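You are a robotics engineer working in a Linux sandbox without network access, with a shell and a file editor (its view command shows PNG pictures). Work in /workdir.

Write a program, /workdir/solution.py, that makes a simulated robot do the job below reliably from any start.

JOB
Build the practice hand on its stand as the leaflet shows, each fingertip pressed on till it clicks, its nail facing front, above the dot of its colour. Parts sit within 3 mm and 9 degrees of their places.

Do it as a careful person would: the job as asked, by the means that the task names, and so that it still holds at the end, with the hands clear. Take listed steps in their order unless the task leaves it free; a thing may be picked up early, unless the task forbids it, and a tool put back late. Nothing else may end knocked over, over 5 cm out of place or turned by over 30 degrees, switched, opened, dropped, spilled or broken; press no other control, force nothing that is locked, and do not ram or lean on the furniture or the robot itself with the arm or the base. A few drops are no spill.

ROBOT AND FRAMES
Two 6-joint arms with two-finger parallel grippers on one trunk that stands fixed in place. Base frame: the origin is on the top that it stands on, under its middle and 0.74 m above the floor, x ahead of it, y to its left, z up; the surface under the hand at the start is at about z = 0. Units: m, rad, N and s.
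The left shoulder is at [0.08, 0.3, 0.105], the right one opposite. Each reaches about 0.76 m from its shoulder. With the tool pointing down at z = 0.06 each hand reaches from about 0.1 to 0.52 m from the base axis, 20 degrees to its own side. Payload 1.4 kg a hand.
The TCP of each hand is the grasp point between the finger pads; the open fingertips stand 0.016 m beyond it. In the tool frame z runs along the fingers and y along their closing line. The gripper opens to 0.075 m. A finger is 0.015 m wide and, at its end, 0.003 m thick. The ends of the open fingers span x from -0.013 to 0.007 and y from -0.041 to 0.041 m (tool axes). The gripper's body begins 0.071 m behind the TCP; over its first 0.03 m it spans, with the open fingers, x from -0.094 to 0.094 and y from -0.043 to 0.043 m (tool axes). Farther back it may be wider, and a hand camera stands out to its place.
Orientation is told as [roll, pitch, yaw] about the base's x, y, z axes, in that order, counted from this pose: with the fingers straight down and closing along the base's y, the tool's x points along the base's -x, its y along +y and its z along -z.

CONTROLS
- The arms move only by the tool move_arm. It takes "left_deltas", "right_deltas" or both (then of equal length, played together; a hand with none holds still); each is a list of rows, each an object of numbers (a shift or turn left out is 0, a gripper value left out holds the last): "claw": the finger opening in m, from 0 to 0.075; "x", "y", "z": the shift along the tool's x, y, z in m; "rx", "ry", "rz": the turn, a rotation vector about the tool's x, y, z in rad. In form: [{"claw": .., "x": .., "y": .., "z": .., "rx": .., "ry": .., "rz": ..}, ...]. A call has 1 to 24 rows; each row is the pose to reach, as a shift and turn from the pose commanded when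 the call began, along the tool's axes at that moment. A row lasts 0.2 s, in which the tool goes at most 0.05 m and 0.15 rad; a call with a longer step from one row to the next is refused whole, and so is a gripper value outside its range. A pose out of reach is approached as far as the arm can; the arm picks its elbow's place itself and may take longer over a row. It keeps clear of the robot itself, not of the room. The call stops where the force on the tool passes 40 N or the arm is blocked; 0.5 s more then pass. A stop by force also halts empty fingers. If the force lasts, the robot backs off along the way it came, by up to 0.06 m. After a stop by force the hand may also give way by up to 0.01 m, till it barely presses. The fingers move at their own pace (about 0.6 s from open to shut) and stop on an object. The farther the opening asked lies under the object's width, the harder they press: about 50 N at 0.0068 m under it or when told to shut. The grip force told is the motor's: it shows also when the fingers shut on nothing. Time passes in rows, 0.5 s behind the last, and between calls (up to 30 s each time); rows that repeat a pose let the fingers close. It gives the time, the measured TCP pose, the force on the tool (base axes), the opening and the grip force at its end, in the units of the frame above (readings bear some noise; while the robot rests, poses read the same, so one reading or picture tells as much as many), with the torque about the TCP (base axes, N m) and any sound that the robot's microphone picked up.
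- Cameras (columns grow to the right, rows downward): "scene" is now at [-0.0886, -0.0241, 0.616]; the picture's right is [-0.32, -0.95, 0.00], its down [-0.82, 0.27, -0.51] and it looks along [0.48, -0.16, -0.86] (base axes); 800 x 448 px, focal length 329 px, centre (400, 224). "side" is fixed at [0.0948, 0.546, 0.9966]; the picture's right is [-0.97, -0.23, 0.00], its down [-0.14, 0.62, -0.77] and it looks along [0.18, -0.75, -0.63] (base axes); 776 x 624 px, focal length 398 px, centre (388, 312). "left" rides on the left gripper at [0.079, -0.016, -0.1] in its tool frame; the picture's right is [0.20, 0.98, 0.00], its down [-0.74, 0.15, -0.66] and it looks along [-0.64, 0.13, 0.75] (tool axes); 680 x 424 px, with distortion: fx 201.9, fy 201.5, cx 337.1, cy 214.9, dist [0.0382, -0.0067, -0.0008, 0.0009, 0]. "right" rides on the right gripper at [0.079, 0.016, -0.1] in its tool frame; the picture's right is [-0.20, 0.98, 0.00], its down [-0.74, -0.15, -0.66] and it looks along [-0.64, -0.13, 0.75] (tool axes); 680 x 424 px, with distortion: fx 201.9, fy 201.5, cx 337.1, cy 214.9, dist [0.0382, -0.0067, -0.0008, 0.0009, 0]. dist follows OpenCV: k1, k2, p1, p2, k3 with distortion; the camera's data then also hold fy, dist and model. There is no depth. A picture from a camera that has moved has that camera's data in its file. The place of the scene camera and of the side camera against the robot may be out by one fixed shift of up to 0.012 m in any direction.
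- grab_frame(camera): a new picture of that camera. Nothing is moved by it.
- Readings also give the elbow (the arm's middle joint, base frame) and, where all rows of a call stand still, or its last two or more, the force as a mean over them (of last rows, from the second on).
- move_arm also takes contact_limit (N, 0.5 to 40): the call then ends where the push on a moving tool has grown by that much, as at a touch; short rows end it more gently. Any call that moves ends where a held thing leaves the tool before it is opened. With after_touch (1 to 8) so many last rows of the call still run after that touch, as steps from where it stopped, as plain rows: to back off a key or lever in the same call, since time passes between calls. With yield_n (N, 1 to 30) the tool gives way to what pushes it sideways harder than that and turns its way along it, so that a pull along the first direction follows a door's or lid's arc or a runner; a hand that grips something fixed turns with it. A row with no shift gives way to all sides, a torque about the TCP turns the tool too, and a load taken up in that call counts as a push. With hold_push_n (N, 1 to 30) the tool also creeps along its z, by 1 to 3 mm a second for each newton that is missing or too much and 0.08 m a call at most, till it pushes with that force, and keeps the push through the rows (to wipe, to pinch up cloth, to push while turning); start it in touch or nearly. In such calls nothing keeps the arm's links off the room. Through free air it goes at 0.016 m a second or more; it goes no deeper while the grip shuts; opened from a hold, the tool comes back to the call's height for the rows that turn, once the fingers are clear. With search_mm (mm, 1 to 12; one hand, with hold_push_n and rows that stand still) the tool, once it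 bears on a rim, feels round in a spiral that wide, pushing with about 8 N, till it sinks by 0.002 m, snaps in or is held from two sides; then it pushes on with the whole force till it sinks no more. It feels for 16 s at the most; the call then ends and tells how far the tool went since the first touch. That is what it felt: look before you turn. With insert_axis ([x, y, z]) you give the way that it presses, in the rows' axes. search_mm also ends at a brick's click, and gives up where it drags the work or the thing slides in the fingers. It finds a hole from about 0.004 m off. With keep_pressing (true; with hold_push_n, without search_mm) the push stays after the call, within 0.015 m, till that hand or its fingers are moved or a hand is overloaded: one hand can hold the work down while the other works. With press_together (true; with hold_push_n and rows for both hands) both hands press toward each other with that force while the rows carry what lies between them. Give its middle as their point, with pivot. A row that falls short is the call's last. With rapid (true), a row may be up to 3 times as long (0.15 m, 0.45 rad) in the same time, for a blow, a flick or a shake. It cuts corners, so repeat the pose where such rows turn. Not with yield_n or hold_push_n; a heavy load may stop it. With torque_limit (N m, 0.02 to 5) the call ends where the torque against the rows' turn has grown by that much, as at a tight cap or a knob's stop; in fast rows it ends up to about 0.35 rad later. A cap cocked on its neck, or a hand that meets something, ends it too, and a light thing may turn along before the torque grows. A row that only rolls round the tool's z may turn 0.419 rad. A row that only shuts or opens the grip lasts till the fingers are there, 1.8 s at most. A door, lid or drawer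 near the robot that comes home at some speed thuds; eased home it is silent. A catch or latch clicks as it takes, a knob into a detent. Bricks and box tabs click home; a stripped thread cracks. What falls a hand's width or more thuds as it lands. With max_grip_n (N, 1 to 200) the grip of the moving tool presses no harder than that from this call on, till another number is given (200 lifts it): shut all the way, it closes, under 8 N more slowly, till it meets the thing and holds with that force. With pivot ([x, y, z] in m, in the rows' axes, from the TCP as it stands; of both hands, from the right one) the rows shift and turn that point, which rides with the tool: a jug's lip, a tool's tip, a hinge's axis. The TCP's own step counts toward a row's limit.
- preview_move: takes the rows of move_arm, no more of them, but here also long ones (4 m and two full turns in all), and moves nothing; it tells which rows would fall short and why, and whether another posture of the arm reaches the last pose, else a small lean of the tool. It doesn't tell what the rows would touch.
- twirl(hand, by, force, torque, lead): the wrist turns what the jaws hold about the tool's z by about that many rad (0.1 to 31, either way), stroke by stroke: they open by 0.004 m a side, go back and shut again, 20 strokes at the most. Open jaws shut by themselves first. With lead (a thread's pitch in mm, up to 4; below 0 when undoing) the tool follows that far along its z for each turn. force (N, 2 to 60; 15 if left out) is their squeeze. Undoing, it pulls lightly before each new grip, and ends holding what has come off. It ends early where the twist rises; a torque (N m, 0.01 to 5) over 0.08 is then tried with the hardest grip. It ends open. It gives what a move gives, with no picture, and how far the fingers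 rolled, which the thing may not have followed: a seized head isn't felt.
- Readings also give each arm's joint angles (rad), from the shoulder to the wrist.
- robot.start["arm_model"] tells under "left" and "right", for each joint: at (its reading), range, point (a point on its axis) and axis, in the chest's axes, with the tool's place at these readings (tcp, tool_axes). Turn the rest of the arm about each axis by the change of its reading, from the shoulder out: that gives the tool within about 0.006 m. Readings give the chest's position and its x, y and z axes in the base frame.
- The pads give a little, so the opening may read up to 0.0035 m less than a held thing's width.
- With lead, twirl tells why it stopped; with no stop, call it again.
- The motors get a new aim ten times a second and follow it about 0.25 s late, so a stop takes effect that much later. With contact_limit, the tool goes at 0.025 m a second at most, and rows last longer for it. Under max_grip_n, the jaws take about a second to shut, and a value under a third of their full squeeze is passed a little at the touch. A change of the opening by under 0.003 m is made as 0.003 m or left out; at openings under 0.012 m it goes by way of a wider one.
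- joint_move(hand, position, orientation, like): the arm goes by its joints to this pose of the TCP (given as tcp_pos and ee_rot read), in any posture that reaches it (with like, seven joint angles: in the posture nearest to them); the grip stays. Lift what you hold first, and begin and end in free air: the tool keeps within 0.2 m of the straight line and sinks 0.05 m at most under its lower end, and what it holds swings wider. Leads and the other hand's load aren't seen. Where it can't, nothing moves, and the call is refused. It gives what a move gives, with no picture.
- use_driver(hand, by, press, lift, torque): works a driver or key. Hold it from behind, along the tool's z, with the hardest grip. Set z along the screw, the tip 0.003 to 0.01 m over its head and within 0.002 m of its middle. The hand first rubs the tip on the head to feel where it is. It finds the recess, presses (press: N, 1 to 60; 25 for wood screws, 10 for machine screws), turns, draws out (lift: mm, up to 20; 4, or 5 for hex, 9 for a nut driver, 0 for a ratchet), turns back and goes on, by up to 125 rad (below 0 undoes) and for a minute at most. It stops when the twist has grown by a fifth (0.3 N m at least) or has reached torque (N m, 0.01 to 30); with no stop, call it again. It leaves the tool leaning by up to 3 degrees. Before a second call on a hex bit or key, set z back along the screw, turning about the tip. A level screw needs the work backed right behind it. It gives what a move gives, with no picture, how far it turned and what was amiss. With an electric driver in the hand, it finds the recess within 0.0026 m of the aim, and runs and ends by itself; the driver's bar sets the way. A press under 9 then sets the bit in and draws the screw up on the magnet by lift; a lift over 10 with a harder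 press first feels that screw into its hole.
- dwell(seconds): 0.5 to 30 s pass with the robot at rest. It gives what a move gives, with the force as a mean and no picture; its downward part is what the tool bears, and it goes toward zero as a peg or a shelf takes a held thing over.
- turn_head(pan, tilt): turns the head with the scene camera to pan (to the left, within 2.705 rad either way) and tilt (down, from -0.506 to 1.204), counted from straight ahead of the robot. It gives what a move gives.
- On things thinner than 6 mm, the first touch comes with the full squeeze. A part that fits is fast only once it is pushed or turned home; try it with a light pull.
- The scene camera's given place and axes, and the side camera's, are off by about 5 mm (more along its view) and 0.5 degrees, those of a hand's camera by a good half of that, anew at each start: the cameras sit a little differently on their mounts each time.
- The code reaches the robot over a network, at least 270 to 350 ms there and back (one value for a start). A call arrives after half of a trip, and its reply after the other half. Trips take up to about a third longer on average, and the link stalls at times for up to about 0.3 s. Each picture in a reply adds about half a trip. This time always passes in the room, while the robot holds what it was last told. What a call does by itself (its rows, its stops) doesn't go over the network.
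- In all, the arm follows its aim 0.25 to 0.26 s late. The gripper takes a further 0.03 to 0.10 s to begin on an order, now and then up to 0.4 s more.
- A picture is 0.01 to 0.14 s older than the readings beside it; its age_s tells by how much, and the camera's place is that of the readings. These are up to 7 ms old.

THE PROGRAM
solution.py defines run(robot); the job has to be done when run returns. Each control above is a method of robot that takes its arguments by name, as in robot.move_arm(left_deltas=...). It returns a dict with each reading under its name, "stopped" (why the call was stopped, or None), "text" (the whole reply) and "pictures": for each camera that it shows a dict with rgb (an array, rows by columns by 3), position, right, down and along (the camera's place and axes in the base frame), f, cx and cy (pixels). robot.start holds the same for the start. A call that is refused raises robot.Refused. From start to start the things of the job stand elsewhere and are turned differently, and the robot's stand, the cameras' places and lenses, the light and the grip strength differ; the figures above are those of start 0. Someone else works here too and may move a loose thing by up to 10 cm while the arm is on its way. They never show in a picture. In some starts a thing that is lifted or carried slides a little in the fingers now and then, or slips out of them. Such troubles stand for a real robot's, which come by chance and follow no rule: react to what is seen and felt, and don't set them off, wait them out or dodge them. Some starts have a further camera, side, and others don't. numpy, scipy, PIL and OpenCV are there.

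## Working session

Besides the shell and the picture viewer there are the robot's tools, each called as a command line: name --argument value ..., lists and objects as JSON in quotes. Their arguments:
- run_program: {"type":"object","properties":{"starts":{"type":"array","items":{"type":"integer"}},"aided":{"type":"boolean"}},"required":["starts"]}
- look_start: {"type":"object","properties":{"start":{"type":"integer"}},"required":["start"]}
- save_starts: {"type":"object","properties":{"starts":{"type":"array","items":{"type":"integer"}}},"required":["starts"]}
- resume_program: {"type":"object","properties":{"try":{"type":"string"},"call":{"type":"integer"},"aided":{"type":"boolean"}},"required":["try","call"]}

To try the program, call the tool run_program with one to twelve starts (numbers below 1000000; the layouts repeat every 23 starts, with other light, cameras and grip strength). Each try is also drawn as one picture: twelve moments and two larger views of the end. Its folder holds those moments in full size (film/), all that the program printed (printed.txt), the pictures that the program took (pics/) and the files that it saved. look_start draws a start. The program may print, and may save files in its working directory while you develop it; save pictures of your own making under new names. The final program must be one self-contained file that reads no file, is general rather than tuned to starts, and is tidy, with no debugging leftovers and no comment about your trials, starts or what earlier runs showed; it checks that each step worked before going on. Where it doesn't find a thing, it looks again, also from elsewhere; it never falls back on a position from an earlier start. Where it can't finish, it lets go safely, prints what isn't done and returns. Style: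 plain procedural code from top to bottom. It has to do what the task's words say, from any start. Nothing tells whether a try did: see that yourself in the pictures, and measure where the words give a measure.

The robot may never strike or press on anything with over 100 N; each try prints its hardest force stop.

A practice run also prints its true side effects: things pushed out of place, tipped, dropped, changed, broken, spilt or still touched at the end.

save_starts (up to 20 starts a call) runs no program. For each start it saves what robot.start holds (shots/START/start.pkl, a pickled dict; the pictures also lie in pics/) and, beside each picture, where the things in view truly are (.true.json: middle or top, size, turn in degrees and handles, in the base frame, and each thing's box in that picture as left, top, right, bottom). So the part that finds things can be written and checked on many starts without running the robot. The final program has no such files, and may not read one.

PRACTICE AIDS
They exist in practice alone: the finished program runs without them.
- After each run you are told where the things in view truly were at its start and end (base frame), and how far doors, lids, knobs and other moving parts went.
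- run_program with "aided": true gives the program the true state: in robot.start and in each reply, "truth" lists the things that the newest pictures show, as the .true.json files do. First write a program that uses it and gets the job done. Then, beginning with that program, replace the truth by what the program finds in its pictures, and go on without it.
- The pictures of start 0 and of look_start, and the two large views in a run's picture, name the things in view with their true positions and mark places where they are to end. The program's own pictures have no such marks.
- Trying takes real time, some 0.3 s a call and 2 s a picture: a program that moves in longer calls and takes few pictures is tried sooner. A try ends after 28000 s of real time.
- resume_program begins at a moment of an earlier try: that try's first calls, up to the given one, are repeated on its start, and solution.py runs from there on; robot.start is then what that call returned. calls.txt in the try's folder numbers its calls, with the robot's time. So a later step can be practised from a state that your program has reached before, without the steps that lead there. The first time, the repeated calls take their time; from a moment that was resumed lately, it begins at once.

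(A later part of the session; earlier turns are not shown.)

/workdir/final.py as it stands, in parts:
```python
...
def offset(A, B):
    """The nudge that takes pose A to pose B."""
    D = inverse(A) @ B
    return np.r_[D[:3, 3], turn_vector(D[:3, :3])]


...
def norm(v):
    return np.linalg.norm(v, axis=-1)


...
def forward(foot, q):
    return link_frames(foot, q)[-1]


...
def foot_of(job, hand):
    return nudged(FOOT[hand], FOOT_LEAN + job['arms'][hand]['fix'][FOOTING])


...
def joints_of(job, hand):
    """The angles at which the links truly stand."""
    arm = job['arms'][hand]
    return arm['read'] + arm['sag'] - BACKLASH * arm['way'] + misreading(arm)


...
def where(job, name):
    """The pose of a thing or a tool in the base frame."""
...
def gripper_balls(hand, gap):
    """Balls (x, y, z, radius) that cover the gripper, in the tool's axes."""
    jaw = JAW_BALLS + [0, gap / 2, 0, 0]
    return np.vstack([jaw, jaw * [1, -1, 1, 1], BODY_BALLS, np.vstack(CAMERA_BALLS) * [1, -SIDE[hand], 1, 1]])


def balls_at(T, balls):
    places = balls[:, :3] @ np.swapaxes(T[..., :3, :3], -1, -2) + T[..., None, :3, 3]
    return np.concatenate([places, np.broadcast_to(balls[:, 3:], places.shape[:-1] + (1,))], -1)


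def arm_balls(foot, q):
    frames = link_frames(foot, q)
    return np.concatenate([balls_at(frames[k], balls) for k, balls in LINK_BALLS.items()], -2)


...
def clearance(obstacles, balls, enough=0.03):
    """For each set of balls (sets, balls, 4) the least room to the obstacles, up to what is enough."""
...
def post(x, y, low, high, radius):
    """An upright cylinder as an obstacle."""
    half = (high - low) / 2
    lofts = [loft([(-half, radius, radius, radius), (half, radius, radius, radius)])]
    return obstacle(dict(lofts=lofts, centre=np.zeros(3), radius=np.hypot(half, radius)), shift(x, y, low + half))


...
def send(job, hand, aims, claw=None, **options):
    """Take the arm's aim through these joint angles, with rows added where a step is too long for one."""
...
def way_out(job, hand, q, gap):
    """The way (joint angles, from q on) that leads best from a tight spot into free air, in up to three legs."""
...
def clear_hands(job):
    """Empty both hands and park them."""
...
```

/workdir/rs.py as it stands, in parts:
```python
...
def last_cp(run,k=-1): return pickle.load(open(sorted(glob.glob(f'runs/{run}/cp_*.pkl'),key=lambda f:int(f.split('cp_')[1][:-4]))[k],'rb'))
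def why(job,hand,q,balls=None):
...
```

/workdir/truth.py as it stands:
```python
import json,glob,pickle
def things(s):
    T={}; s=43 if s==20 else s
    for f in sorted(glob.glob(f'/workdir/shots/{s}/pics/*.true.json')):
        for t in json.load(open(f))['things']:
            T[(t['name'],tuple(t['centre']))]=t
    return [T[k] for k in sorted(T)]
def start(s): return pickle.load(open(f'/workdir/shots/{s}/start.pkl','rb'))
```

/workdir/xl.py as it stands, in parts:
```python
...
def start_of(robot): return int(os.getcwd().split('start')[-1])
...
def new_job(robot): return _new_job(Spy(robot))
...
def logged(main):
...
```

run_program --starts '[5,7,10,12,13,14,15,16]' --aided true

```text
start 5: the program ran to its end; ended at 561 s after 222 calls; force stops 0; side effects: none; picture: runs/038_start5/film.png
truly, at the start (base frame, m): hand stand middle [0.223, -0.202, 0.012], turned 109.0 degrees; practice little finger middle [0.355, -0.475, 0.033], turned -90.0 degrees; wrist piece middle [0.184, 0.135, 0.033], turned -103.0 degrees; palm piece middle [0.286, 0.11, 0.055], turned -103.0 degrees; practice finger middle [0.355, -0.397, 0.041], turned -90.0 degrees; practice long finger middle [0.355, -0.514, 0.047], turned -90.0 degrees; practice finger middle [0.355, -0.553, 0.041], turned -90.0 degrees; practice thumb middle [0.323, -0.308, 0.01], turned 175.0 degrees; blue fingertip middle [0.255, -0.436, 0.034], turned -90.0 degrees; teal fingertip middle [0.255, -0.553, 0.034], turned -90.0 degrees; yellow fingertip middle [0.239, -0.399, 0.024], turned 154.0 degrees; pink fingertip middle [0.236, -0.524, 0.024], turned -2.0 degrees; red fingertip middle [0.255, -0.475, 0.034], turned -90.0 degrees; finger holder middle [0.305, -0.475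, 0.012], turned -90.0 degrees; palm holder middle [0.238, 0.122, 0.01], turned -103.0 degrees; purple t-shirt middle [0.449, -0.806, 0.046], its own corners (two of the hem, then the upper outer ends) [[0.547, -0.849, 0.002], [0.515, -0.83, 0.002], [0.545, -0.767, 0.031], [0.544, -0.78, 0.004]], the middle of its top edge [0.39, -0.785, 0.079], 12% lying open
truly, at the end (base frame, m): hand stand middle [0.223, -0.202, 0.012], turned 109.0 degrees; practice little finger middle [0.355, -0.475, 0.033], turned -90.0 degrees; wrist piece middle [0.215, -0.206, 0.037], turned -71.0 degrees; palm piece middle [0.211, -0.193, 0.097], turned 108.0 degrees; practice finger middle [0.355, -0.397, 0.041], turned -90.0 degrees; practice long finger middle [0.355, -0.514, 0.047], turned -90.0 degrees; practice finger middle [0.355, -0.553, 0.041], turned -90.0 degrees; practice thumb middle [0.197, -0.148, 0.129], turned 111.0 degrees; blue fingertip middle [0.255, -0.436, 0.034], turned -90.0 degrees; teal fingertip middle [0.255, -0.553, 0.034], turned -90.0 degrees; yellow fingertip middle [0.239, -0.399, 0.024], turned 154.0 degrees; pink fingertip middle [0.236, -0.524, 0.024], turned -2.0 degrees; red fingertip middle [0.255, -0.475, 0.034], turned -90.0 degrees; palm holder middle [0.238, 0.122, 0.01], turned -103.0 degrees; practice hand leaflet middle [0.545, -0.064, 0.133], turned -87.0 degrees; finger holder middle [0.305, -0.475, 0.012], turned -90.0 degrees
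truly, parts that move: nail drill bit turns from 0 (shut) to 360 (open) degrees: -0 at the start, -0 to -0 on the way, -0 at the end

start 7: the program ran to its end; ended at 1204 s after 611 calls; force stops 0; side effects: none; picture: runs/038_start7/film.png
truly, at the start (base frame, m): hand stand middle [0.398, -0.273, 0.012], turned -27.0 degrees; practice little finger middle [0.109, -0.119, 0.033], turned 135.0 degrees; wrist piece middle [0.615, -0.41, 0.033], turned 141.0 degrees; palm piece middle [0.549, -0.491, 0.055], turned 141.0 degrees; practice finger middle [0.164, -0.174, 0.041], turned 135.0 degrees; practice long finger middle [0.081, -0.091, 0.047], turned 135.0 degrees; practice finger middle [0.054, -0.063, 0.041], turned 135.0 degrees; practice thumb middle [0.25, 0.007, 0.027], turned 149.0 degrees; blue fingertip middle [0.207, -0.076, 0.034], turned 135.0 degrees; teal fingertip middle [0.125, 0.007, 0.034], turned 135.0 degrees; yellow fingertip middle [0.235, -0.104, 0.034], turned 135.0 degrees; pink fingertip middle [0.153, -0.02, 0.034], turned 135.0 degrees; red fingertip middle [0.18, -0.048, 0.034], turned 135.0 degrees; palm holder middle [0.581, -0.453, 0.01], turned 141.0 degrees; practice hand leaflet middle [0.267, -0.554, 0.133], turned 144.0 degrees; finger holder middle [0.144, -0.084, 0.012], turned 135.0 degrees
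truly, at the end (base frame, m): hand stand middle [0.398, -0.273, 0.012], turned -27.0 degrees; practice little finger middle [0.372, -0.251, 0.163], turned -27.0 degrees; wrist piece middle [0.401, -0.266, 0.037], turned 153.0 degrees; palm piece middle [0.412, -0.272, 0.097], turned -27.0 degrees; practice finger middle [0.391, -0.26, 0.171], turned -27.0 degrees; practice long finger middle [0.411, -0.27, 0.177], turned -27.0 degrees; practice finger middle [0.43, -0.28, 0.171], turned -27.0 degrees; practice thumb middle [0.454, -0.294, 0.129], turned 153.0 degrees; blue fingertip middle [0.372, -0.251, 0.201], turned -23.0 degrees; teal fingertip middle [0.391, -0.261, 0.216], turned -28.0 degrees; yellow fingertip middle [0.411, -0.271, 0.229], turned -27.0 degrees; pink fingertip middle [0.43, -0.281, 0.216], turned -29.0 degrees; red fingertip middle [0.454, -0.294, 0.165], turned -27.0 degrees; practice hand leaflet middle [0.267, -0.554, 0.133], turned 144.0 degrees

start 10: the program ran to its end; ended at 1433 s after 667 calls; force stops 0; side effects: none; picture: runs/038_start10/film.png
truly, at the start (base frame, m): hand stand middle [0.21, -0.188, 0.012], turned 11.0 degrees; practice little finger middle [0.355, -0.375, 0.033], turned -90.0 degrees; wrist piece middle [0.232, 0.195, 0.033], turned -89.0 degrees; palm piece middle [0.214, 0.089, 0.051], turned 125.0 degrees; practice finger middle [0.355, -0.297, 0.041], turned -90.0 degrees; practice long finger middle [0.355, -0.414, 0.047], turned -90.0 degrees; practice finger middle [0.355, -0.453, 0.041], turned -90.0 degrees; practice thumb middle [0.442, -0.35, 0.027], turned 76.0 degrees; blue fingertip middle [0.255, -0.336, 0.034], turned -90.0 degrees; teal fingertip middle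 [0.255, -0.453, 0.034], turned -90.0 degrees; yellow fingertip middle [0.255, -0.297, 0.034], turned -90.0 degrees; pink fingertip middle [0.242, -0.418, 0.024], turned 22.0 degrees; red fingertip middle [0.255, -0.375, 0.034], turned -90.0 degrees; palm holder middle [0.287, 0.196, 0.01], turned -89.0 degrees; purple t-shirt middle [0.449, -0.706, 0.046], its own corners (two of the hem, then the upper outer ends) [[0.547, -0.749, 0.002], [0.515, -0.73, 0.002], [0.545, -0.667, 0.031], [0.544, -0.68, 0.004]], the middle of its top edge [0.39, -0.685, 0.079], 12% lying open; finger holder middle [0.305, -0.375, 0.012], turned -90.0 degrees
truly, at the end (base frame, m): hand stand middle [0.21, -0.188, 0.012], turned 11.0 degrees; practice little finger middle [0.175, -0.186, 0.163], turned 11.0 degrees; wrist piece middle [0.208, -0.18, 0.037], turned -169.0 degrees; palm piece middle [0.221, -0.178, 0.097], turned 11.0 degrees; practice finger middle [0.197, -0.182, 0.171], turned -169.0 degrees; practice long finger middle [0.218, -0.178, 0.177], turned 11.0 degrees; practice finger middle [0.24, -0.174, 0.171], turned 11.0 degrees; practice thumb middle [0.268, -0.169, 0.129], turned 11.0 degrees; blue fingertip middle [0.175, -0.187, 0.2], turned 10.0 degrees; teal fingertip middle [0.197, -0.183, 0.216], turned 11.0 degrees; yellow fingertip middle [0.219, -0.178, 0.228], turned 9.0 degrees; pink fingertip middle [0.24, -0.174, 0.217], turned 12.0 degrees; red fingertip middle [0.268, -0.169, 0.164], turned 8.0 degrees; finger holder middle [0.305, -0.375, 0.012], turned -90.0 degrees
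truly, parts that move: nail drill bit turns from 0 (shut) to 360 (open) degrees: -0 at the start, -0 to -0 on the way, -0 at the end

start 12: the program ran to its end; ended at 1237 s after 439 calls; force stops 0; side effects: none; picture: runs/038_start12/film.png
truly, at the start (base frame, m): hand stand middle [0.408, -0.252, 0.012], turned 24.0 degrees; practice little finger middle [0.12, -0.127, 0.033], turned 135.0 degrees; wrist piece middle [0.618, -0.407, 0.033], turned 165.0 degrees; palm piece middle [0.591, -0.508, 0.055], turned 165.0 degrees; practice finger middle [0.175, -0.182, 0.041], turned 135.0 degrees; practice long finger middle [0.093, -0.1, 0.047], turned 135.0 degrees; practice finger middle [0.065, -0.072, 0.041], turned 135.0 degrees; practice thumb middle [0.04, -0.169, 0.027], turned -23.0 degrees; blue fingertip middle [0.219, -0.084, 0.034], turned 135.0 degrees; teal fingertip middle [0.136, -0.001, 0.034], turned 135.0 degrees; yellow fingertip middle [0.246, -0.111, 0.034], turned 135.0 degrees; pink fingertip middle [0.164, -0.029, 0.034], turned 135.0 degrees; red fingertip middle [0.191, -0.056, 0.034], turned 135.0 degrees; practice hand leaflet middle [0.299, -0.567, 0.133], turned 138.0 degrees; palm holder middle [0.604, -0.46, 0.01], turned 165.0 degrees; finger holder middle [0.156, -0.092, 0.012], turned 135.0 degrees
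truly, at the end (base frame, m): hand stand middle [0.408, -0.252, 0.012], turned 24.0 degrees; practice little finger middle [0.12, -0.127, 0.033], turned 135.0 degrees; wrist piece middle [0.404, -0.245, 0.037], turned -155.0 degrees; palm piece middle [0.416, -0.239, 0.097], turned 25.0 degrees; practice finger middle [0.175, -0.182, 0.041], turned 135.0 degrees; practice long finger middle [0.093, -0.1, 0.047], turned 135.0 degrees; practice finger middle [0.065, -0.072, 0.041], turned 135.0 degrees; practice thumb middle [0.04, -0.169, 0.027], turned -23.0 degrees; blue fingertip middle [0.219, -0.084, 0.034], turned 135.0 degrees; teal fingertip middle [0.136, -0.001, 0.034], turned 135.0 degrees; yellow fingertip middle [0.246, -0.111, 0.034], turned 135.0 degrees; pink fingertip middle [0.164, -0.029, 0.034], turned 135.0 degrees; red fingertip middle [0.191, -0.056, 0.034], turned 135.0 degrees; finger holder middle [0.156, -0.092, 0.012], turned 135.0 degrees; buffer block middle [-0.147, -0.288, 0.023], turned 115.0 degrees; practice nail stick middle [-0.105, -0.416, 0.014], turned 55.0 degrees

start 13: the program ran to its end; ended at 1717 s after 788 calls; force stops 0; side effects: none; picture: runs/038_start13/film.png
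truly, at the start (base frame, m): hand stand middle [0.246, -0.188, 0.012], turned 2.0 degrees; practice little finger middle [0.367, -0.47, 0.033], turned -85.0 degrees; wrist piece middle [0.24, 0.125, 0.033], turned -88.0 degrees; palm piece middle [0.345, 0.127, 0.055], turned -88.0 degrees; practice finger middle [0.36, -0.392, 0.041], turned -85.0 degrees; practice long finger middle [0.37, -0.509, 0.047], turned -85.0 degrees; practice finger middle [0.373, -0.548, 0.041], turned -85.0 degrees; practice thumb middle [0.137, -0.565, 0.01], turned -84.0 degrees; blue fingertip middle [0.264, -0.44, 0.034], turned -85.0 degrees; teal fingertip middle [0.273, -0.556, 0.034], turned -85.0 degrees; yellow fingertip middle [0.274, -0.407, 0.024], turned -21.0 degrees; pink fingertip middle [0.27, -0.517, 0.034], turned -85.0 degrees; red fingertip middle [0.267, -0.478, 0.034], turned -85.0 degrees; palm holder middle [0.295, 0.126, 0.01], turned -88.0 degrees; finger holder middle [0.317, -0.474, 0.012], turned -85.0 degrees; purple t-shirt middle [0.449, -0.806, 0.046], its own corners (two of the hem, then the upper outer ends) [[0.547, -0.849, 0.002], [0.515, -0.83, 0.002], [0.545, -0.767, 0.031], [0.544, -0.78, 0.004]], the middle of its top edge [0.39, -0.785, 0.079], 12% lying open
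truly, at the end (base frame, m): hand stand middle [0.246, -0.188, 0.012], turned 2.0 degrees; practice little finger middle [0.212, -0.18, 0.163], turned 2.0 degrees; wrist piece middle [0.245, -0.18, 0.037], turned -178.0 degrees; palm piece middle [0.258, -0.179, 0.097], turned 2.0 degrees; practice finger middle [0.234, -0.18, 0.171], turned 2.0 degrees; practice long finger middle [0.256, -0.179, 0.177], turned 2.0 degrees; practice finger middle [0.278, -0.178, 0.171], turned 1.0 degrees; practice thumb middle [0.306, -0.178, 0.129], turned 2.0 degrees; blue fingertip middle [0.213, -0.181, 0.201], turned -1.0 degrees; teal fingertip middle [0.235, -0.18, 0.217], turned 0.0 degrees; yellow fingertip middle [0.257, -0.18, 0.229], turned 3.0 degrees; finger holder middle [0.317, -0.474, 0.012], turned -85.0 degrees
truly, parts that move: nail drill bit turns from 0 (shut) to 360 (open) degrees: -0 at the start, -0 to -0 on the way, -0 at the end

start 14: the program ran to its end; ended at 1479 s after 711 calls; force stops 0; side effects: none; picture: runs/038_start14/film.png
truly, at the start (base frame, m): hand stand middle [0.344, -0.221, 0.012], turned -107.0 degrees; practice little finger middle [0.115, -0.126, 0.033], turned 137.0 degrees; wrist piece middle [0.539, -0.296, 0.029], turned 163.0 degrees; palm piece middle [0.484, -0.458, 0.051], turned -69.0 degrees; practice finger middle [0.172, -0.179, 0.041], turned 137.0 degrees; practice long finger middle [0.087, -0.099, 0.047], turned 137.0 degrees; practice finger middle [0.059, -0.072, 0.041], turned 137.0 degrees; practice thumb middle [0.161, -0.25, 0.027], turned -92.0 degrees; blue fingertip middle [0.213, -0.079, 0.034], turned 137.0 degrees; teal fingertip middle [0.134, 0.011, 0.024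], turned 61.0 degrees; yellow fingertip middle [0.241, -0.106, 0.034], turned 137.0 degrees; pink fingertip middle [0.156, -0.026, 0.034], turned 137.0 degrees; red fingertip middle [0.184, -0.052, 0.034], turned 137.0 degrees; palm holder middle [0.594, -0.507, 0.01], turned 125.0 degrees; practice hand leaflet middle [0.276, -0.59, 0.133], turned 133.0 degrees; finger holder middle [0.15, -0.089, 0.012], turned 137.0 degrees
truly, at the end (base frame, m): hand stand middle [0.344, -0.221, 0.012], turned -107.0 degrees; practice little finger middle [0.361, -0.193, 0.163], turned 73.0 degrees; wrist piece middle [0.351, -0.224, 0.037], turned -107.0 degrees; palm piece middle [0.347, -0.236, 0.097], turned -107.0 degrees; practice finger middle [0.354, -0.213, 0.171], turned 73.0 degrees; practice long finger middle [0.347, -0.234, 0.177], turned 73.0 degrees; practice finger middle [0.341, -0.255, 0.171], turned 73.0 degrees; practice thumb middle [0.333, -0.282, 0.129], turned 73.0 degrees; blue fingertip middle [0.36, -0.192, 0.201], turned -106.0 degrees; teal fingertip middle [0.354, -0.213, 0.217], turned -106.0 degrees; yellow fingertip middle [0.347, -0.234, 0.228], turned -103.0 degrees; pink fingertip middle [0.341, -0.255, 0.216], turned -106.0 degrees; red fingertip middle [0.333, -0.282, 0.165], turned -106.0 degrees; practice hand leaflet middle [0.276, -0.59, 0.133], turned 133.0 degrees

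start 15: the program ran to its end; ended at 1898 s after 863 calls; force stops 0; side effects: none; picture: runs/038_start15/film.png
truly, at the start (base frame, m): hand stand middle [0.347, -0.246, 0.012], turned -31.0 degrees; practice little finger middle [0.12, -0.127, 0.033], turned 135.0 degrees; wrist piece middle [0.661, -0.376, 0.031], turned 99.0 degrees; palm piece middle [0.517, -0.506, 0.055], turned 146.0 degrees; practice finger middle [0.175, -0.182, 0.041], turned 135.0 degrees; practice long finger middle [0.093, -0.1, 0.047], turned 135.0 degrees; practice finger middle [0.065, -0.072, 0.041], turned 135.0 degrees; practice thumb middle [0.163, 0.076, 0.027], turned 44.0 degrees; blue fingertip middle [0.219, -0.084, 0.034], turned 135.0 degrees; teal fingertip middle [0.136, -0.001, 0.034], turned 135.0 degrees; yellow fingertip middle [0.246, -0.111, 0.034], turned 135.0 degrees; pink fingertip middle [0.164, -0.029, 0.034], turned 135.0 degrees; red fingertip middle [0.191, -0.056, 0.034], turned 135.0 degrees; palm holder middle [0.546, -0.466, 0.01], turned 146.0 degrees; practice hand leaflet middle [0.255, -0.565, 0.133], turned 135.0 degrees; finger holder middle [0.156, -0.092, 0.012], turned 135.0 degrees
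truly, at the end (base frame, m): hand stand middle [0.347, -0.246, 0.012], turned -31.0 degrees; practice little finger middle [0.12, -0.127, 0.033], turned 135.0 degrees; wrist piece middle [0.351, -0.24, 0.037], turned 150.0 degrees; palm piece middle [0.035, 0.143, 0.016], turned 171.0 degrees; practice finger middle [0.175, -0.182, 0.041], turned 135.0 degrees; practice long finger middle [0.093, -0.1, 0.047], turned 135.0 degrees; practice finger middle [0.065, -0.072, 0.041], turned 135.0 degrees; practice thumb middle [0.163, 0.076, 0.027], turned 44.0 degrees; blue fingertip middle [0.219, -0.084, 0.034], turned 135.0 degrees; teal fingertip middle [0.136, -0.001, 0.034], turned 135.0 degrees; yellow fingertip middle [0.246, -0.111, 0.034], turned 135.0 degrees; pink fingertip middle [0.164, -0.029, 0.034], turned 135.0 degrees; red fingertip middle [0.191, -0.056, 0.034], turned 135.0 degrees; purple t-shirt middle [-0.18, 0.041, 0.046], its own corners (two of the hem, then the upper outer ends) [[-0.28, 0.001, 0.002], [-0.244, 0.011, 0.002], [-0.221, -0.056, 0.031], [-0.23, -0.045, 0.004]], the middle of its top edge [-0.124, 0.067, 0.079], 12% lying open; finger holder middle [0.156, -0.092, 0.012], turned 135.0 degrees; panel holder middle [0.088, 0.081, -0.202], turned 135.0 degrees

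start 16: the program ran to its end; ended at 1040 s after 545 calls; force stops 0; side effects: none; picture: runs/038_start16/film.png
truly, at the start (base frame, m): hand stand middle [0.428, -0.238, 0.012], turned -159.0 degrees; practice little finger middle [0.113, -0.124, 0.033], turned 137.0 degrees; wrist piece middle [0.637, -0.324, 0.019], turned 103.0 degrees; palm piece middle [0.476, -0.489, 0.055], turned 137.0 degrees; practice finger middle [0.17, -0.177, 0.041], turned 137.0 degrees; practice long finger middle [0.084, -0.098, 0.047], turned 137.0 degrees; practice finger middle [0.055, -0.072, 0.041], turned 137.0 degrees; practice thumb middle [0.141, -0.151, 0.031], turned 137.0 degrees; blue fingertip middle [0.209, -0.077, 0.034], turned 137.0 degrees; teal fingertip middle [0.123, 0.002, 0.034], turned 137.0 degrees; yellow fingertip middle [0.238, -0.104, 0.034], turned 137.0 degrees; pink fingertip middle [0.152, -0.024, 0.034], turned 137.0 degrees; red fingertip middle [0.181, -0.051, 0.034], turned 137.0 degrees; palm holder middle [0.51, -0.453, 0.01], turned 137.0 degrees; practice hand leaflet middle [0.255, -0.541, 0.133], turned 136.0 degrees; finger holder middle [0.147, -0.088, 0.012], turned 137.0 degrees
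truly, at the end (base frame, m): hand stand middle [0.428, -0.238, 0.012], turned -159.0 degrees; practice little finger middle [0.462, -0.234, 0.163], turned 19.0 degrees; wrist piece middle [0.431, -0.245, 0.037], turned 20.0 degrees; palm piece middle [0.419, -0.249, 0.097], turned -161.0 degrees; practice finger middle [0.441, -0.241, 0.171], turned -161.0 degrees; practice long finger middle [0.42, -0.249, 0.177], turned 19.0 degrees; practice finger middle [0.4, -0.256, 0.171], turned 20.0 degrees; blue fingertip middle [0.462, -0.233, 0.2], turned -160.0 degrees; teal fingertip middle [0.441, -0.241, 0.216], turned -159.0 degrees; yellow fingertip middle [0.421, -0.249, 0.229], turned -159.0 degrees; pink fingertip middle [0.4, -0.256, 0.216], turned -161.0 degrees; red fingertip middle [0.374, -0.265, 0.164], turned -160.0 degrees; practice hand leaflet middle [0.255, -0.541, 0.133], turned 136.0 degrees
```

```bash
cd /workdir; python3 lg.py 38 | cut -c1-1100
```

```text
## 038_start5 miss[thumb, pink tip, yellow tip]; ID thumb 4/89; ID None 4; ID pink tip 4/92; ID yellow tip 4/91; wrist R t15 p180 0.5 W1; palm R t15 p180 1.5; thumb R t55 p-135 Nlie > L t55 p-135 8.6; thumb L t70 p-135 3.6; little R t30 p90 0.9 
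   ! call 212 move_arm None ['left hand out of reach, approached as far as the arm can: row 13 (row 13: the arm would meet the other arm; short by 0.009 m and 0.0 rad)']
   TROUBLE RuntimeError('the move was stopped (it fell short)') work:105>build:81>move_part:82>move_part:60>grasp:40>come_near:109>travel:94>park:90>go_to:100>get_clear:81>follow:86>send:56 cpu 73 call 212
   ! call 214 move_arm None ['left hand out of reach, approached as far as the arm can: row 1 (row 1: the arm would meet the other arm; short by 0.012 m and 0.0 rad)']
   TROUBLE RuntimeError('the move was stopped (it fell short)') work:103>clear_hands:94>park:90>go_to:100>get_clear:81>follow:86>send:56 cpu 73 call 214
   ! call 216 move_arm None ['left hand out of reach, approached as far as the arm can: row 1 (row 1: the arm would meet the other arm; short by 0.013 m and 0.0 rad)']
   TROUBLE RuntimeError('the move was stopped (it fell short)') work:103>clear_hands:94>park:90>go_to:100>get_clear:81>follow:86>send:56 cpu 73 call 216
   ! call 218 move_arm None ['left hand out of reach, approached as far as the arm can: row 1 (row 1: the arm would meet the other arm; short by 0.013 m and 0.0 rad)']
   TROUBLE RuntimeError('the move was stopped (it fell short)') work:103>clear_hands:94>park:90>go_to:100>get_clear:81>follow:86>send:56 cpu 73 call 218
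   ! call 220 move_arm None ['left hand out of reach, approached as far as the arm can: row 1 (row 1: the arm would meet the other arm; short by 0.013 m and 0.0 rad)']
   TROUBLE RuntimeError('the move was stopped (it fell short)') work:103>clear_hands:94>park:90>go_to:100>get_clear:81>follow:86>send:56 cpu 73 call 220
   ! call 222 move_arm None ['left hand out of reach, approached as far as the arm can: row 1 (row 1: the arm would meet the other arm; short by 0.013 m and 0.0 rad)']
   TROUBLE RuntimeError('the move was stopped (it fell short)') work:103>clear_hands:94>park:90>go_to:100>get_clear:81>follow:86>send:56 cpu 73 call 222
   END cpu 73 call 222
## 038_start7 miss[thumb]; ID thumb 4/0; wrist R t40 p180 0.7 W1; palm R t35 p180 Nup > R t5 p-0 8.9; palm R t5 p-0 1.4 L7 S!; thumb R t20 p180 1.1; little R t30 p-0 0.8 L2; ring R t25 p-0 0.8; index R t30 p-0 0.7; long R t30 p-0 0.9; red R t20 p-0 1.8 e4.6/6.3 snap 18.5N(3,0); blue R t25 p-0 1.9 e5.2/5.5 snap 15.5N(-4,-1); teal R t30 p-0 2.2 L2 e5.2/5.2 snap 15.5N(-2,-1); pink R t30 p-0 2.2 e5.0/4.9 snap 21.5N(-1,-1); yellow R t35 p-0 2.7 e4.7/5.2 snap 17N(-2,-0); miss[]; BUILT
   END cpu 75 call 611
## 038_start10 miss[palm, thumb, pink tip]; ID palm 4/0; ID thumb 4/0; ID None 4; ID pink tip 4/91; wrist R t20 p180 1.2 W1; palm R t25 p-0 0.6; thumb R t15 p-0 1.0 L2; little R t30 p-0 1.1; ring R t20 p180 0.9; index R t25 p-0 0.6; long R t30 p-0 1.0; red R t10 p-0 1.2 e6.0/6.1 snap 20N(-0,0); blue R t10 p-0 Nup > L t45 p-90 6.8; blue L t45 p-90 3.7 e5.7/6.0 snap 14N(-1,1); teal R t20 p-0 Nup > L t45 p-90 7.1; teal L t45 p-90 3.9 e5.1/5.7 snap 21.5N(-0,2); pink R t55 p-75 Nup > R t25 p-0 10.1; pink R t25 p-0 2.3 e5.4/5.6 snap 12.5N(-0,0); yellow R t-0 p180 Nup > L t45 p-90 6.9; yellow L t45 p-90 3.5 e5.1/5.5 snap 18.5N(-0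,1); miss[]; BUILT
   END cpu 115 call 667
## 038_start12 miss[thumb]
   ! call 46 move_arm None ['the right forearm leant on something, up to 15 N']
   ! call 48 move_arm None ['the right forearm leant on something, up to 15 N']
   ID thumb 4/0; wrist R t35 p180 0.7 L4 W1; palm R t45 p180 Nup > R t10 p-0 8.8; palm R t10 p-0 1.4; thumb R t20 p-0 1.4 
   ! call 187 move_arm None ["right hand out of reach, approached as far as the arm can: row 6 (row 6: the arm would meet the robot's body; short by 0.007 m and 0.0 rad)"]
   TROUBLE RuntimeError('the move was stopped (it fell short)') work:105>build:81>move_part:82>move_part:60>grasp:42>follow:86>send:56 cpu 41 call 187
   miss[thumb]; miss[thumb]; ID thumb 4/0; thumb R t20 p180 1.4 
   ! call 247 move_arm None ["right hand out of reach, approached as far as the arm can: row 4 (row 4: the arm would meet the robot's body; short by 0.004 m and 0.0 rad)"]
   TROUBLE RuntimeError('the move was stopped (it fell short)') work:105>build:81>move_part:82>move_part:60>grasp:42>follow:86>send:56 cpu 64 call 247
   miss[thumb]; miss[thumb]; ID thumb 4/0; thumb R t20 p-15 1.9 
   ! call 311 move_arm None ["right hand out of reach, approached as far as the arm can: row 10 (row 10: the arm would meet the robot's body; short by 0.008 m and 0.0 rad)"]
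   TROUBLE RuntimeError('the move was stopped (it fell short)') work:105>build:81>move_part:82>move_part:60>grasp:42>follow:86>send:56 cpu 88 call 311
   miss[thumb]; miss[thumb]; ID thumb 4/0
   ! call 370 move_arm None ["right hand out of reach, approached as far as the arm can: row 12 (row 12: the arm would meet the robot's body; short by 0.008 m and 0.052 rad)"]
   TROUBLE RuntimeError('the move was stopped (it fell short)') travel:95>go_to:103>follow:86>send:56 cpu 107 call 370
   thumb R t20 p-165 2.1 
   ! call 376 move_arm None ["right hand out of reach, approached as far as the arm can: row 6 (row 6: the arm would meet the robot's body; short by 0.009 m and 0.017 rad)"]
   TROUBLE RuntimeError('the move was stopped (it fell short)') work:105>build:81>move_part:82>move_part:60>grasp:42>follow:86>send:56 cpu 112 call 376
   miss[thumb]; miss[thumb]; ID thumb 4/0; thumb R t20 p165 1.9 
   ! call 439 move_arm None ["right hand out of reach, approached as far as the arm can: row 5 (row 5: the arm would meet the robot's body; short by 0.006 m and 0.0 rad)"]
   TROUBLE RuntimeError('the move was stopped (it fell short)') work:105>build:81>move_part:82>move_part:60>grasp:42>follow:86>send:56 cpu 137 call 439
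   END cpu 137 call 439
## 038_start13 miss[thumb, yellow tip]; ID yellow tip 4/91; ID None 4; ID thumb 4/89; wrist R t20 p180 0.5 L4; palm L t55 p-0 3.0 L2; thumb R t55 p15 Nup > R t20 p-0 8.9 
   TROUBLE RuntimeError('the thumb is not where it was') work:105>build:81>move_part:82>move_part:70>let_go:218>make_sure:18 cpu 56 call 222
   miss[thumb]; miss[thumb]; ID thumb 4/89; thumb L t90 p75 Nlie > R t45 p75 fsock > R t15 p-0 12.2 S!; thumb R t45 p75 fsock > R t15 p-0 6.1; thumb R t15 p-0 1.0; little R t30 p-0 0.9; ring R t25 p-0 0.8; index R t25 p-0 0.7; long R t35 p-0 1.0; red R t15 p-0 1.4 e5.1/6.2 snap 20N(2,-0); blue R t45 p-0 3.0 e5.3/5.9 snap 17N(-2,-1); teal R t35 p15 5.5 e5.3/5.3 snap 14N(-1,-1); pink R t30 p-0 2.4 e6.0/6.2 snap 15.5N(-1,-0); yellow R t55 p-75 Nup > R t40 p-0 9.8; yellow R t40 p-0 3.7 L2 e5.3/5.4 snap 18.5N(-1,1); miss[]; BUILT
   END cpu 137 call 788
## 038_start14 miss[wrist, palm, thumb, teal tip]; ID teal tip 4/92; ID palm 4/0; ID wrist 4/0; ID thumb 4/0; wrist R t20 p180 0.5 L4; palm R t25 p-0 Nup > R t10 p180 8.1; palm R t15 p180 0.9; thumb R t-10 p180 2.6; little R t30 p-0 0.9; ring R t25 p-0 1.2; index R t20 p-90 0.8; long R t30 p-0 1.5; red R t-25 p-0 4.0 e4.1/5.4 snap 11N(3,0); blue R t-25 p-0 5.2 e6.0/5.8 snap 23N(1,-0); teal R t80 p-90 Nlie > R t55 p-90 Nup > R t45 p180 14.6; teal R t55 p-90 Nup > R t45 p180 7.8; teal R t45 p180 2.9 e5.7/5.9 snap 21.5N(1,-0); pink R t5 p-0 Nup > R t25 p90 5.8; pink R t25 p90 2.8 e5.2/5.2 snap 15.5N(2,-2); yellow R t5 p-0 Nup > R t30 p90 6.1; yellow R t30 p90 3.0 e5.9/6.1 snap 15.5N(0,-2); miss[]; BUILT
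   END cpu 130 call 711
## 038_start15 miss[wrist, thumb]; ID thumb 4/0; ID wrist 4/7; wrist R t50 p90 1.4 L17 
   TROUBLE RuntimeError('the wrist does not go in') work:105>build:81>move_part:82>move_part:63>bring:191>insert:187 cpu 41 call 257
   miss[wrist]; miss[wrist]; ID wrist 4/7; wrist R t50 p-90 1.4 L17 W10 S! 
   TROUBLE RuntimeError('the wrist does not go in') work:105>build:81>move_part:82>move_part:63>bring:191>insert:187 cpu 61 call 542
   miss[wrist]; miss[wrist]; ID wrist 4/6; wrist R t45 p75 2.2 W1; palm R t30 p180 Nup > L t-5 p-0 Nup > L t55 p-0 16.8; palm L t-5 p-0 Nup > R t35 p-0 8.6; palm R t35 p-0 1.1 S! 
   TROUBLE RuntimeError('the jaws did not close on the palm') work:105>build:81>move_part:82>move_part:60>grasp:52 cpu 81 call 711
   miss[palm]; miss[palm]; ID palm 4/92; palm NONE 
   TROUBLE RuntimeError('the palm cannot be found or reached') work:105>build:85 cpu 99 call 762
   miss[palm]; miss[palm]; ID palm 4/92; palm NONE 
   TROUBLE RuntimeError('the palm cannot be found or reached') work:105>build:85 cpu 118 call 813
   miss[palm]; miss[palm]; ID palm 4/92; palm NONE 
   TROUBLE RuntimeError('the palm cannot be found or reached') work:105>build:85 cpu 136 call 863
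   END cpu 136 call 863
## 038_start16 miss[wrist]; ID wrist 4/94; wrist R t130 p90 Nlie > R t55 p90 10.4; wrist R t60 p90 2.6 S!; palm R t30 p180 0.6; thumb R t20 p-0 1.0; little R t30 p-0 0.8; ring R t25 p180 0.9; index R t30 p-0 0.7; long R t30 p-0 0.9; red R t15 p180 2.0 L2 e4.4/6.1 snap 20N(4,0); blue R t25 p180 2.3 e5.0/5.2 snap 14N(1,-0); teal R t5 p-90 Nup > R t30 p180 5.1; teal R t30 p180 2.1 e5.8/5.9 snap 21.5N(1,0); pink R t25 p-165 5.1 e5.1/5.2 snap 21.5N(1,-0); yellow R t30 p180 2.3 e5.9/6.0 snap 14N(2,0); miss[]; BUILT
   END cpu 69 call 545
```

```bash
cd /workdir && cat > t31.py <<'EOF'
exec(open('/workdir/rs.py').read())
job,more=last_cp('038_start5'); h='left'; q=joints_of(job,h); print(where(job,h)); print(joints_of(job,'right'))
ch=way_out(job,h,q,job['arms'][h]['gap'])
for x in ch: print(why(job,h,x),forward(foot_of(job,h),x)[:3,3])
EOF
export OMP_NUM_THREADS=1 OPENBLAS_NUM_THREADS=1; python3 t31.py; sed -n 210,214p runs/038_start5/calls.txt | cut -c1-300; grep -h "would meet" runs/*/log.txt | cut -c1-20,75-200 | sort | uniq | wc -l; ls runs/038_start5
```

```text
[[-0.299  0.409  0.862  0.168]
 [ 0.14   0.913 -0.384 -0.137]
 [-0.944  0.006 -0.33   0.139]
 [ 0.     0.     0.     1.   ]]
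[-0.905 -0.462  1.354  1.193 -0.001 -0.001]
(np.float64(1.4), array([-1.61,  0.26,  1.85,  0.23, -1.06, -0.7 ]), {'palm/grip': 9.0, 'thumb/grip': 6.9, 'robot/link': 9.0, 'pole/grip': 9.0, 'pole/link': 1.4}) [ 0.168 -0.137  0.139]
(np.float64(4.1), array([-1.6 ,  0.26,  1.83,  0.25, -1.06, -0.7 ]), {'palm/grip': 9.0, 'thumb/grip': 5.9, 'robot/link': 9.0, 'pole/grip': 9.0, 'pole/link': 4.1}) [ 0.171 -0.138  0.145]
(np.float64(5.9), array([-1.6 ,  0.25,  1.81,  0.27, -1.05, -0.69]), {'palm/grip': 9.0, 'thumb/grip': 5.9, 'robot/link': 9.0, 'pole/grip': 9.0, 'pole/link': 7.3}) [ 0.173 -0.139  0.152]
(np.float64(6.2), array([-1.59,  0.25,  1.79,  0.29, -1.05, -0.68]), {'palm/grip': 9.0, 'thumb/grip': 6.2, 'robot/link': 9.0, 'pole/grip': 9.0, 'pole/link': 9.0}) [ 0.175 -0.14   0.159]
(np.float64(10.1), array([-1.59,  0.25,  1.76,  0.3 , -1.04, -0.67]), {'palm/grip': 9.0, 'thumb/grip': 9.0, 'robot/link': 9.0, 'pole/grip': 9.0, 'pole/link': 9.0}) [ 0.177 -0.141  0.165]
(np.float64(11.5), array([-1.58,  0.24,  1.74,  0.32, -1.04, -0.66]), {'palm/grip': 9.0, 'thumb/grip': 9.0, 'robot/link': 9.0, 'pole/grip': 9.0, 'pole/link': 9.0}) [ 0.179 -0.141  0.172]
(np.float64(16.1), array([-1.58,  0.24,  1.72,  0.34, -1.03, -0.66]), {'palm/grip': 9.0, 'thumb/grip': 9.0, 'robot/link': 9.0, 'pole/link': 9.0}) [ 0.181 -0.142  0.178]
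(np.float64(17.3), array([-1.57,  0.24,  1.69,  0.36, -1.03, -0.65]), {'palm/grip': 9.0, 'thumb/grip': 9.0, 'robot/link': 9.0, 'pole/link': 9.0}) [ 0.183 -0.143  0.185]
(np.float64(17.9), array([-1.56,  0.24,  1.67,  0.38, -1.03, -0.64]), {'thumb/grip': 9.0, 'robot/link': 9.0}) [ 0.185 -0.144  0.192]
(np.float64(18.6), array([-1.56,  0.24,  1.64,  0.4 , -1.02, -0.64]), {'robot/link': 9.0}) [ 0.187 -0.145  0.198]
(np.float64(19.4), array([-1.55,  0.24,  1.62,  0.42, -1.02, -0.63]), {'robot/link': 9.0}) [ 0.189 -0.146  0.205]
(np.float64(20.2), array([-1.55,  0.24,  1.59,  0.44, -1.01, -0.62]), {'robot/link': 9.0}) [ 0.191 -0.147  0.212]
(np.float64(21.0), array([-1.54,  0.25,  1.56,  0.46, -1.01, -0.62]), {'robot/link': 9.0}) [ 0.194 -0.148  0.218]
(np.float64(21.9), array([-1.54,  0.25,  1.53,  0.48, -1.  , -0.61]), {'robot/link': 9.0}) [ 0.196 -0.149  0.225]
210 545.1 s move_arm
211 545.3 s grab_frame
212 550.4 s move_arm
213 551.4 s joint_move
214 552.4 s move_arm
22
calls.txt
cp_120.pkl
cp_152.pkl
cp_177.pkl
cp_211.pkl
cp_6.pkl
cp_88.pkl
film
film.png
log.txt
pics
printed.txt
solution.py
survey1.pkl
views
```

View /workdir/runs/038_start5/film.png

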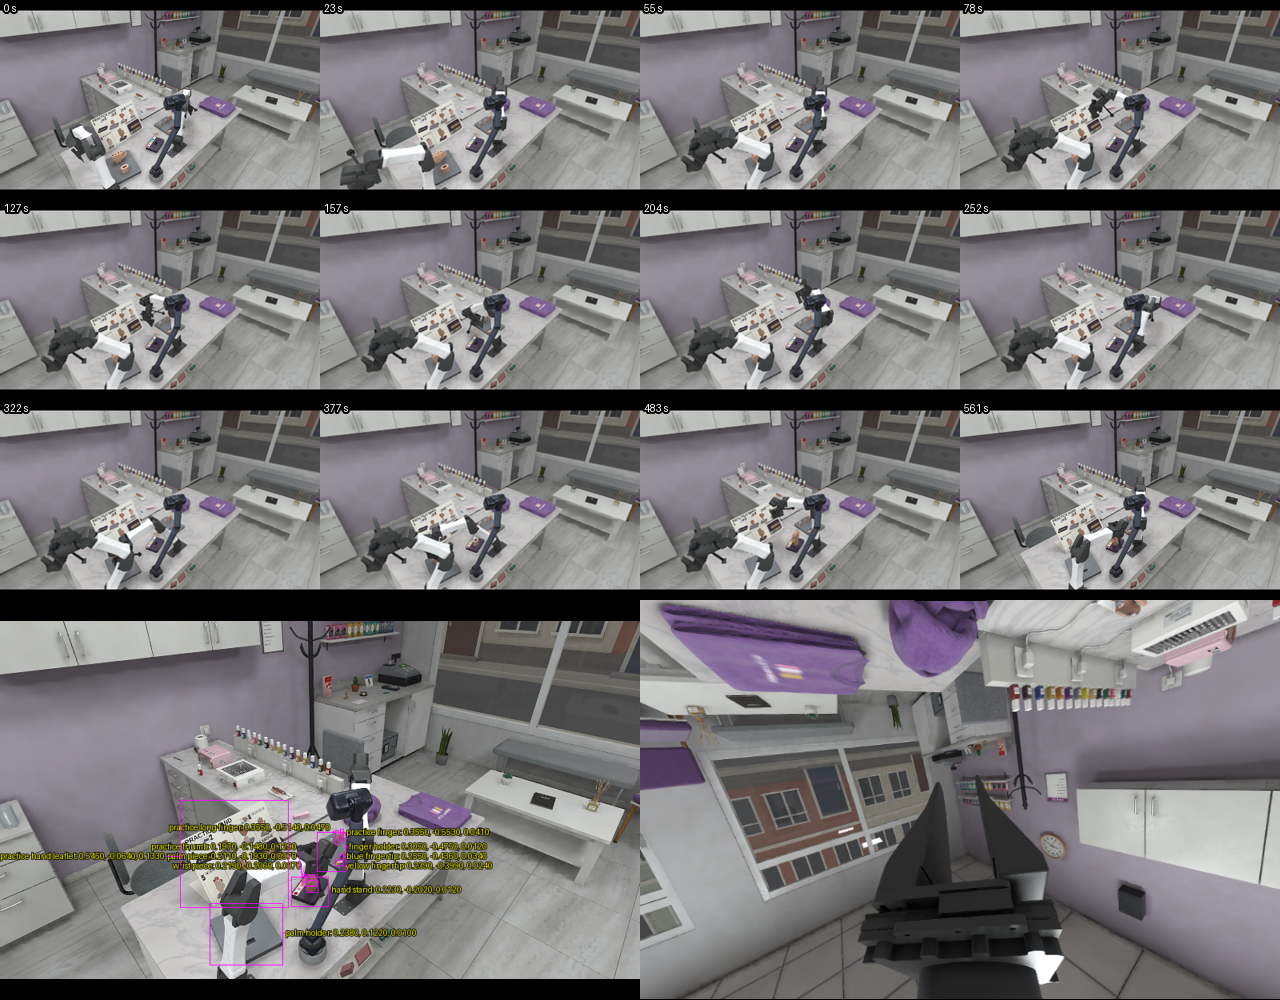

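```bash
cd /workdir && cat > solution.py <<'EOF'
exec(open('/workdir/xl.py').read())
def main(robot):
    job=new_job(robot); clear_hands(job); h='right'; arm=job['arms'][h]; now=forward(FOOT[h],arm['aim'])
    for goal in ([1.7,0.3,2.9,0.3,0,0],[1.75,0.2,2.0,1.2,0,0],[0,0.6,3.0,1.0,0,0],[1.5,0.5,1.2,1.2,0,0]):
        mid=np.r_[goal[0],arm['aim'][1:]]
        qs=np.vstack([np.linspace(arm['aim'],mid,5)[1:],np.linspace(mid,goal,21)[1:]])
        rows=[dict(zip(ROW_KEYS,offset(now,T).tolist())) for T in forward(FOOT[h],qs)]
        t=time.time()
        try: r=robot.preview_move(right_deltas=rows); print(r.keys(),time.time()-t); print(r['text'])
        except robot.Refused as e: print('REF',e)
run=logged(main)
EOF
```

```text
(no output)
```

run_program --starts '[12]'

```text
start 12: the program ran to its end; ended at 20 s after 10 calls; force stops 0; side effects: none; picture: runs/039_start12/film.png
truly, at the start (base frame, m): hand stand middle [0.408, -0.252, 0.012], turned 24.0 degrees; practice little finger middle [0.12, -0.127, 0.033], turned 135.0 degrees; wrist piece middle [0.618, -0.407, 0.033], turned 165.0 degrees; palm piece middle [0.591, -0.508, 0.055], turned 165.0 degrees; practice finger middle [0.175, -0.182, 0.041], turned 135.0 degrees; practice long finger middle [0.093, -0.1, 0.047], turned 135.0 degrees; practice finger middle [0.065, -0.072, 0.041], turned 135.0 degrees; practice thumb middle [0.04, -0.169, 0.027], turned -23.0 degrees; blue fingertip middle [0.219, -0.084, 0.034], turned 135.0 degrees; teal fingertip middle [0.136, -0.001, 0.034], turned 135.0 degrees; yellow fingertip middle [0.246, -0.111, 0.034], turned 135.0 degrees; pink fingertip middle [0.164, -0.029, 0.034], turned 135.0 degrees; red fingertip middle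 [0.191, -0.056, 0.034], turned 135.0 degrees; practice hand leaflet middle [0.299, -0.567, 0.133], turned 138.0 degrees; palm holder middle [0.604, -0.46, 0.01], turned 165.0 degrees; finger holder middle [0.156, -0.092, 0.012], turned 135.0 degrees
truly, at the end (base frame, m): hand stand middle [0.408, -0.252, 0.012], turned 24.0 degrees; practice little finger middle [0.12, -0.127, 0.033], turned 135.0 degrees; wrist piece middle [0.618, -0.407, 0.033], turned 165.0 degrees; palm piece middle [0.591, -0.508, 0.055], turned 165.0 degrees; practice finger middle [0.175, -0.182, 0.041], turned 135.0 degrees; practice long finger middle [0.093, -0.1, 0.047], turned 135.0 degrees; practice finger middle [0.065, -0.072, 0.041], turned 135.0 degrees; practice thumb middle [0.04, -0.169, 0.027], turned -23.0 degrees; blue fingertip middle [0.219, -0.084, 0.034], turned 135.0 degrees; teal fingertip middle [0.136, -0.001, 0.034], turned 135.0 degrees; yellow fingertip middle [0.246, -0.111, 0.034], turned 135.0 degrees; pink fingertip middle [0.164, -0.029, 0.034], turned 135.0 degrees; red fingertip middle [0.191, -0.056, 0.034], turned 135.0 degrees; practice hand leaflet middle [0.299, -0.567, 0.133], turned 138.0 degrees
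```

```bash
cd /workdir && cat runs/039_start12/log.txt | cut -c1-1500
```

```text
dict_keys(['stopped', 'text', 'right hand would fall short', 'pictures']) 0.551203727722168
right hand would fall short: row 10, 11, 12, 13, 14, 15, 16, 17, 18, 19, 20, 21, 22, 23, 24 (row 10: the arm would meet the robot's body; short by 0.027 m and 0.052 rad; no clear posture reaches the last pose from here; it does with the tool turned by [0.07, -0.489, 0.192] rad about the base axes)
dict_keys(['stopped', 'text', 'right hand would fall short', 'pictures']) 0.3805122375488281
right hand would fall short: row 12, 13, 14, 15, 16, 17, 18, 19, 20, 21, 22, 23, 24 (row 12: the arm would meet the robot's body; short by 0.02 m and 0.07 rad; no clear posture reaches the last pose from here; it does with the tool turned by [0.524, 0.087, 0.0] rad about the base axes)
dict_keys(['stopped', 'text', 'right hand would fall short', 'pictures']) 0.3921687602996826
right hand would fall short: row 17, 18, 19, 20, 21, 22, 23, 24 (row 17: the arm would meet the robot's body; short by 0.037 m and 0.14 rad; no clear posture reaches the last pose from here)
dict_keys(['stopped', 'text', 'every row is in reach', 'pictures']) 0.27066493034362793
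every row is in reach
END cpu 0 call 6
```

```bash
cd /workdir && cat > kz.py <<'EOF'
def parts_room(hand,q,gap=.028):
    "room by kind, for read joint angles (n,6)"
    foot=FOOT[hand]; other=OTHER[hand]; links,tool=arm_balls(foot,q),forward(foot,q); placed=balls_at(tool,gripper_balls(hand,gap))
    balls=np.vstack([arm_balls(FOOT[other],PARKED[other]),balls_at(forward(FOOT[other],PARKED[other]),OTHER_HAND)])
    oth=[post(x,y,z-r,z+r,r) for x,y,z,r in balls]+[post(0.06,0.3*SIDE[other],0,0.1,0.06)]
    bulky=balls_at(tool,OTHER_HAND)[:,:,None]
    itself=(norm(bulky[...,:3]-links[:,None,:7,:3])-bulky[...,3]-links[:,None,:7,3]).min((1,2))+.012
    both=np.concatenate([placed,links[:,2:]],1)
    return np.c_[clearance(CAMERA_POLE,both,.08),clearance([post(0.06,0.3*SIDE[hand],0,0.11,0.07)],placed,.08),itself,clearance(oth,both,.08),(both[...,2]-both[...,3]).min(1)]
EOF
cat > solution.py <<'EOF'
exec(open('/workdir/xl.py').read()); exec(open('/workdir/kz.py').read())
import re
def main(robot):
    job=new_job(robot); clear_hands(job); rng=np.random.default_rng(start_of(robot)); data=[]; t0=time.time()
    for h in HANDS: send(job,h,[job['arms'][h]['aim']]*4,claw=.028)
    while time.time()-t0<1200:
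        h=HANDS[int(rng.random()<.6)]; arm=job['arms'][h]; now=forward(FOOT[h],arm['aim']); kind=rng.choice(4,p=[.35,.35,.1,.2])
        q=rng.uniform(LOWEST+.05,HIGHEST-.05,(300,6)); q[:,0]=-SIDE[h]*(rng.uniform(1.1,2.1,300) if kind in(0,3) else rng.uniform(-1,2.2,300)); q[:,1]=rng.uniform(-.8,1.2,300); q[:,3]=1.5-2.2*rng.random(300)**2; q[:,4]*=.8
        T=forward(FOOT[h],q); q=q[(T[:,2,3]>0.005)&(T[:,2,3]<.42)&(T[:,2,2]<.1)]
        r=parts_room(h,q); q=q[(r[:,kind]<0)&(r[:,kind]>-.03)&(r[:,:4].argmin(1)==kind)&(r[:,4]>-.01)]
        for b in q[:3]:
            d=rng.normal(size=(30,6)); d=d/norm(d*JOINT_REACH)[:,None]*.1; a=np.clip(b+d,LOWEST+.03,HIGHEST-.03); ra=parts_room(h,a); a=a[np.minimum(ra[:,:4].min(1),ra[:,4]+.05).argmax()]
            for mid in (np.r_[a[0]+SIDE[h]*.6,a[1:]],np.r_[a[0]+SIDE[h]*.6,0,1.2,a[3:]]):
                qs=np.vstack([np.linspace(arm['aim'],mid,9)[1:],np.linspace(mid,a,5)[1:],np.linspace(a,b,13)[1:]])
                if parts_room(h,qs[:12])[:,:4].min()>.03: break
            else: continue
            rows=[dict(zip(ROW_KEYS,offset(now,T).tolist())) for T in forward(FOOT[h],qs)]
            try: t=robot.preview_move(**{h+'_deltas':rows})['text']
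            except robot.Refused as e: print('REF',e); continue
            data.append((h,kind,qs,t,{k:job['arms'][k]['read'] for k in HANDS}))
            if len(data)%50==0: pickle.dump(data,open('kz.pkl','wb'))
    pickle.dump(data,open('kz.pkl','wb')); print(len(data))
run=logged(main)
EOF
```

```text
(no output)
```

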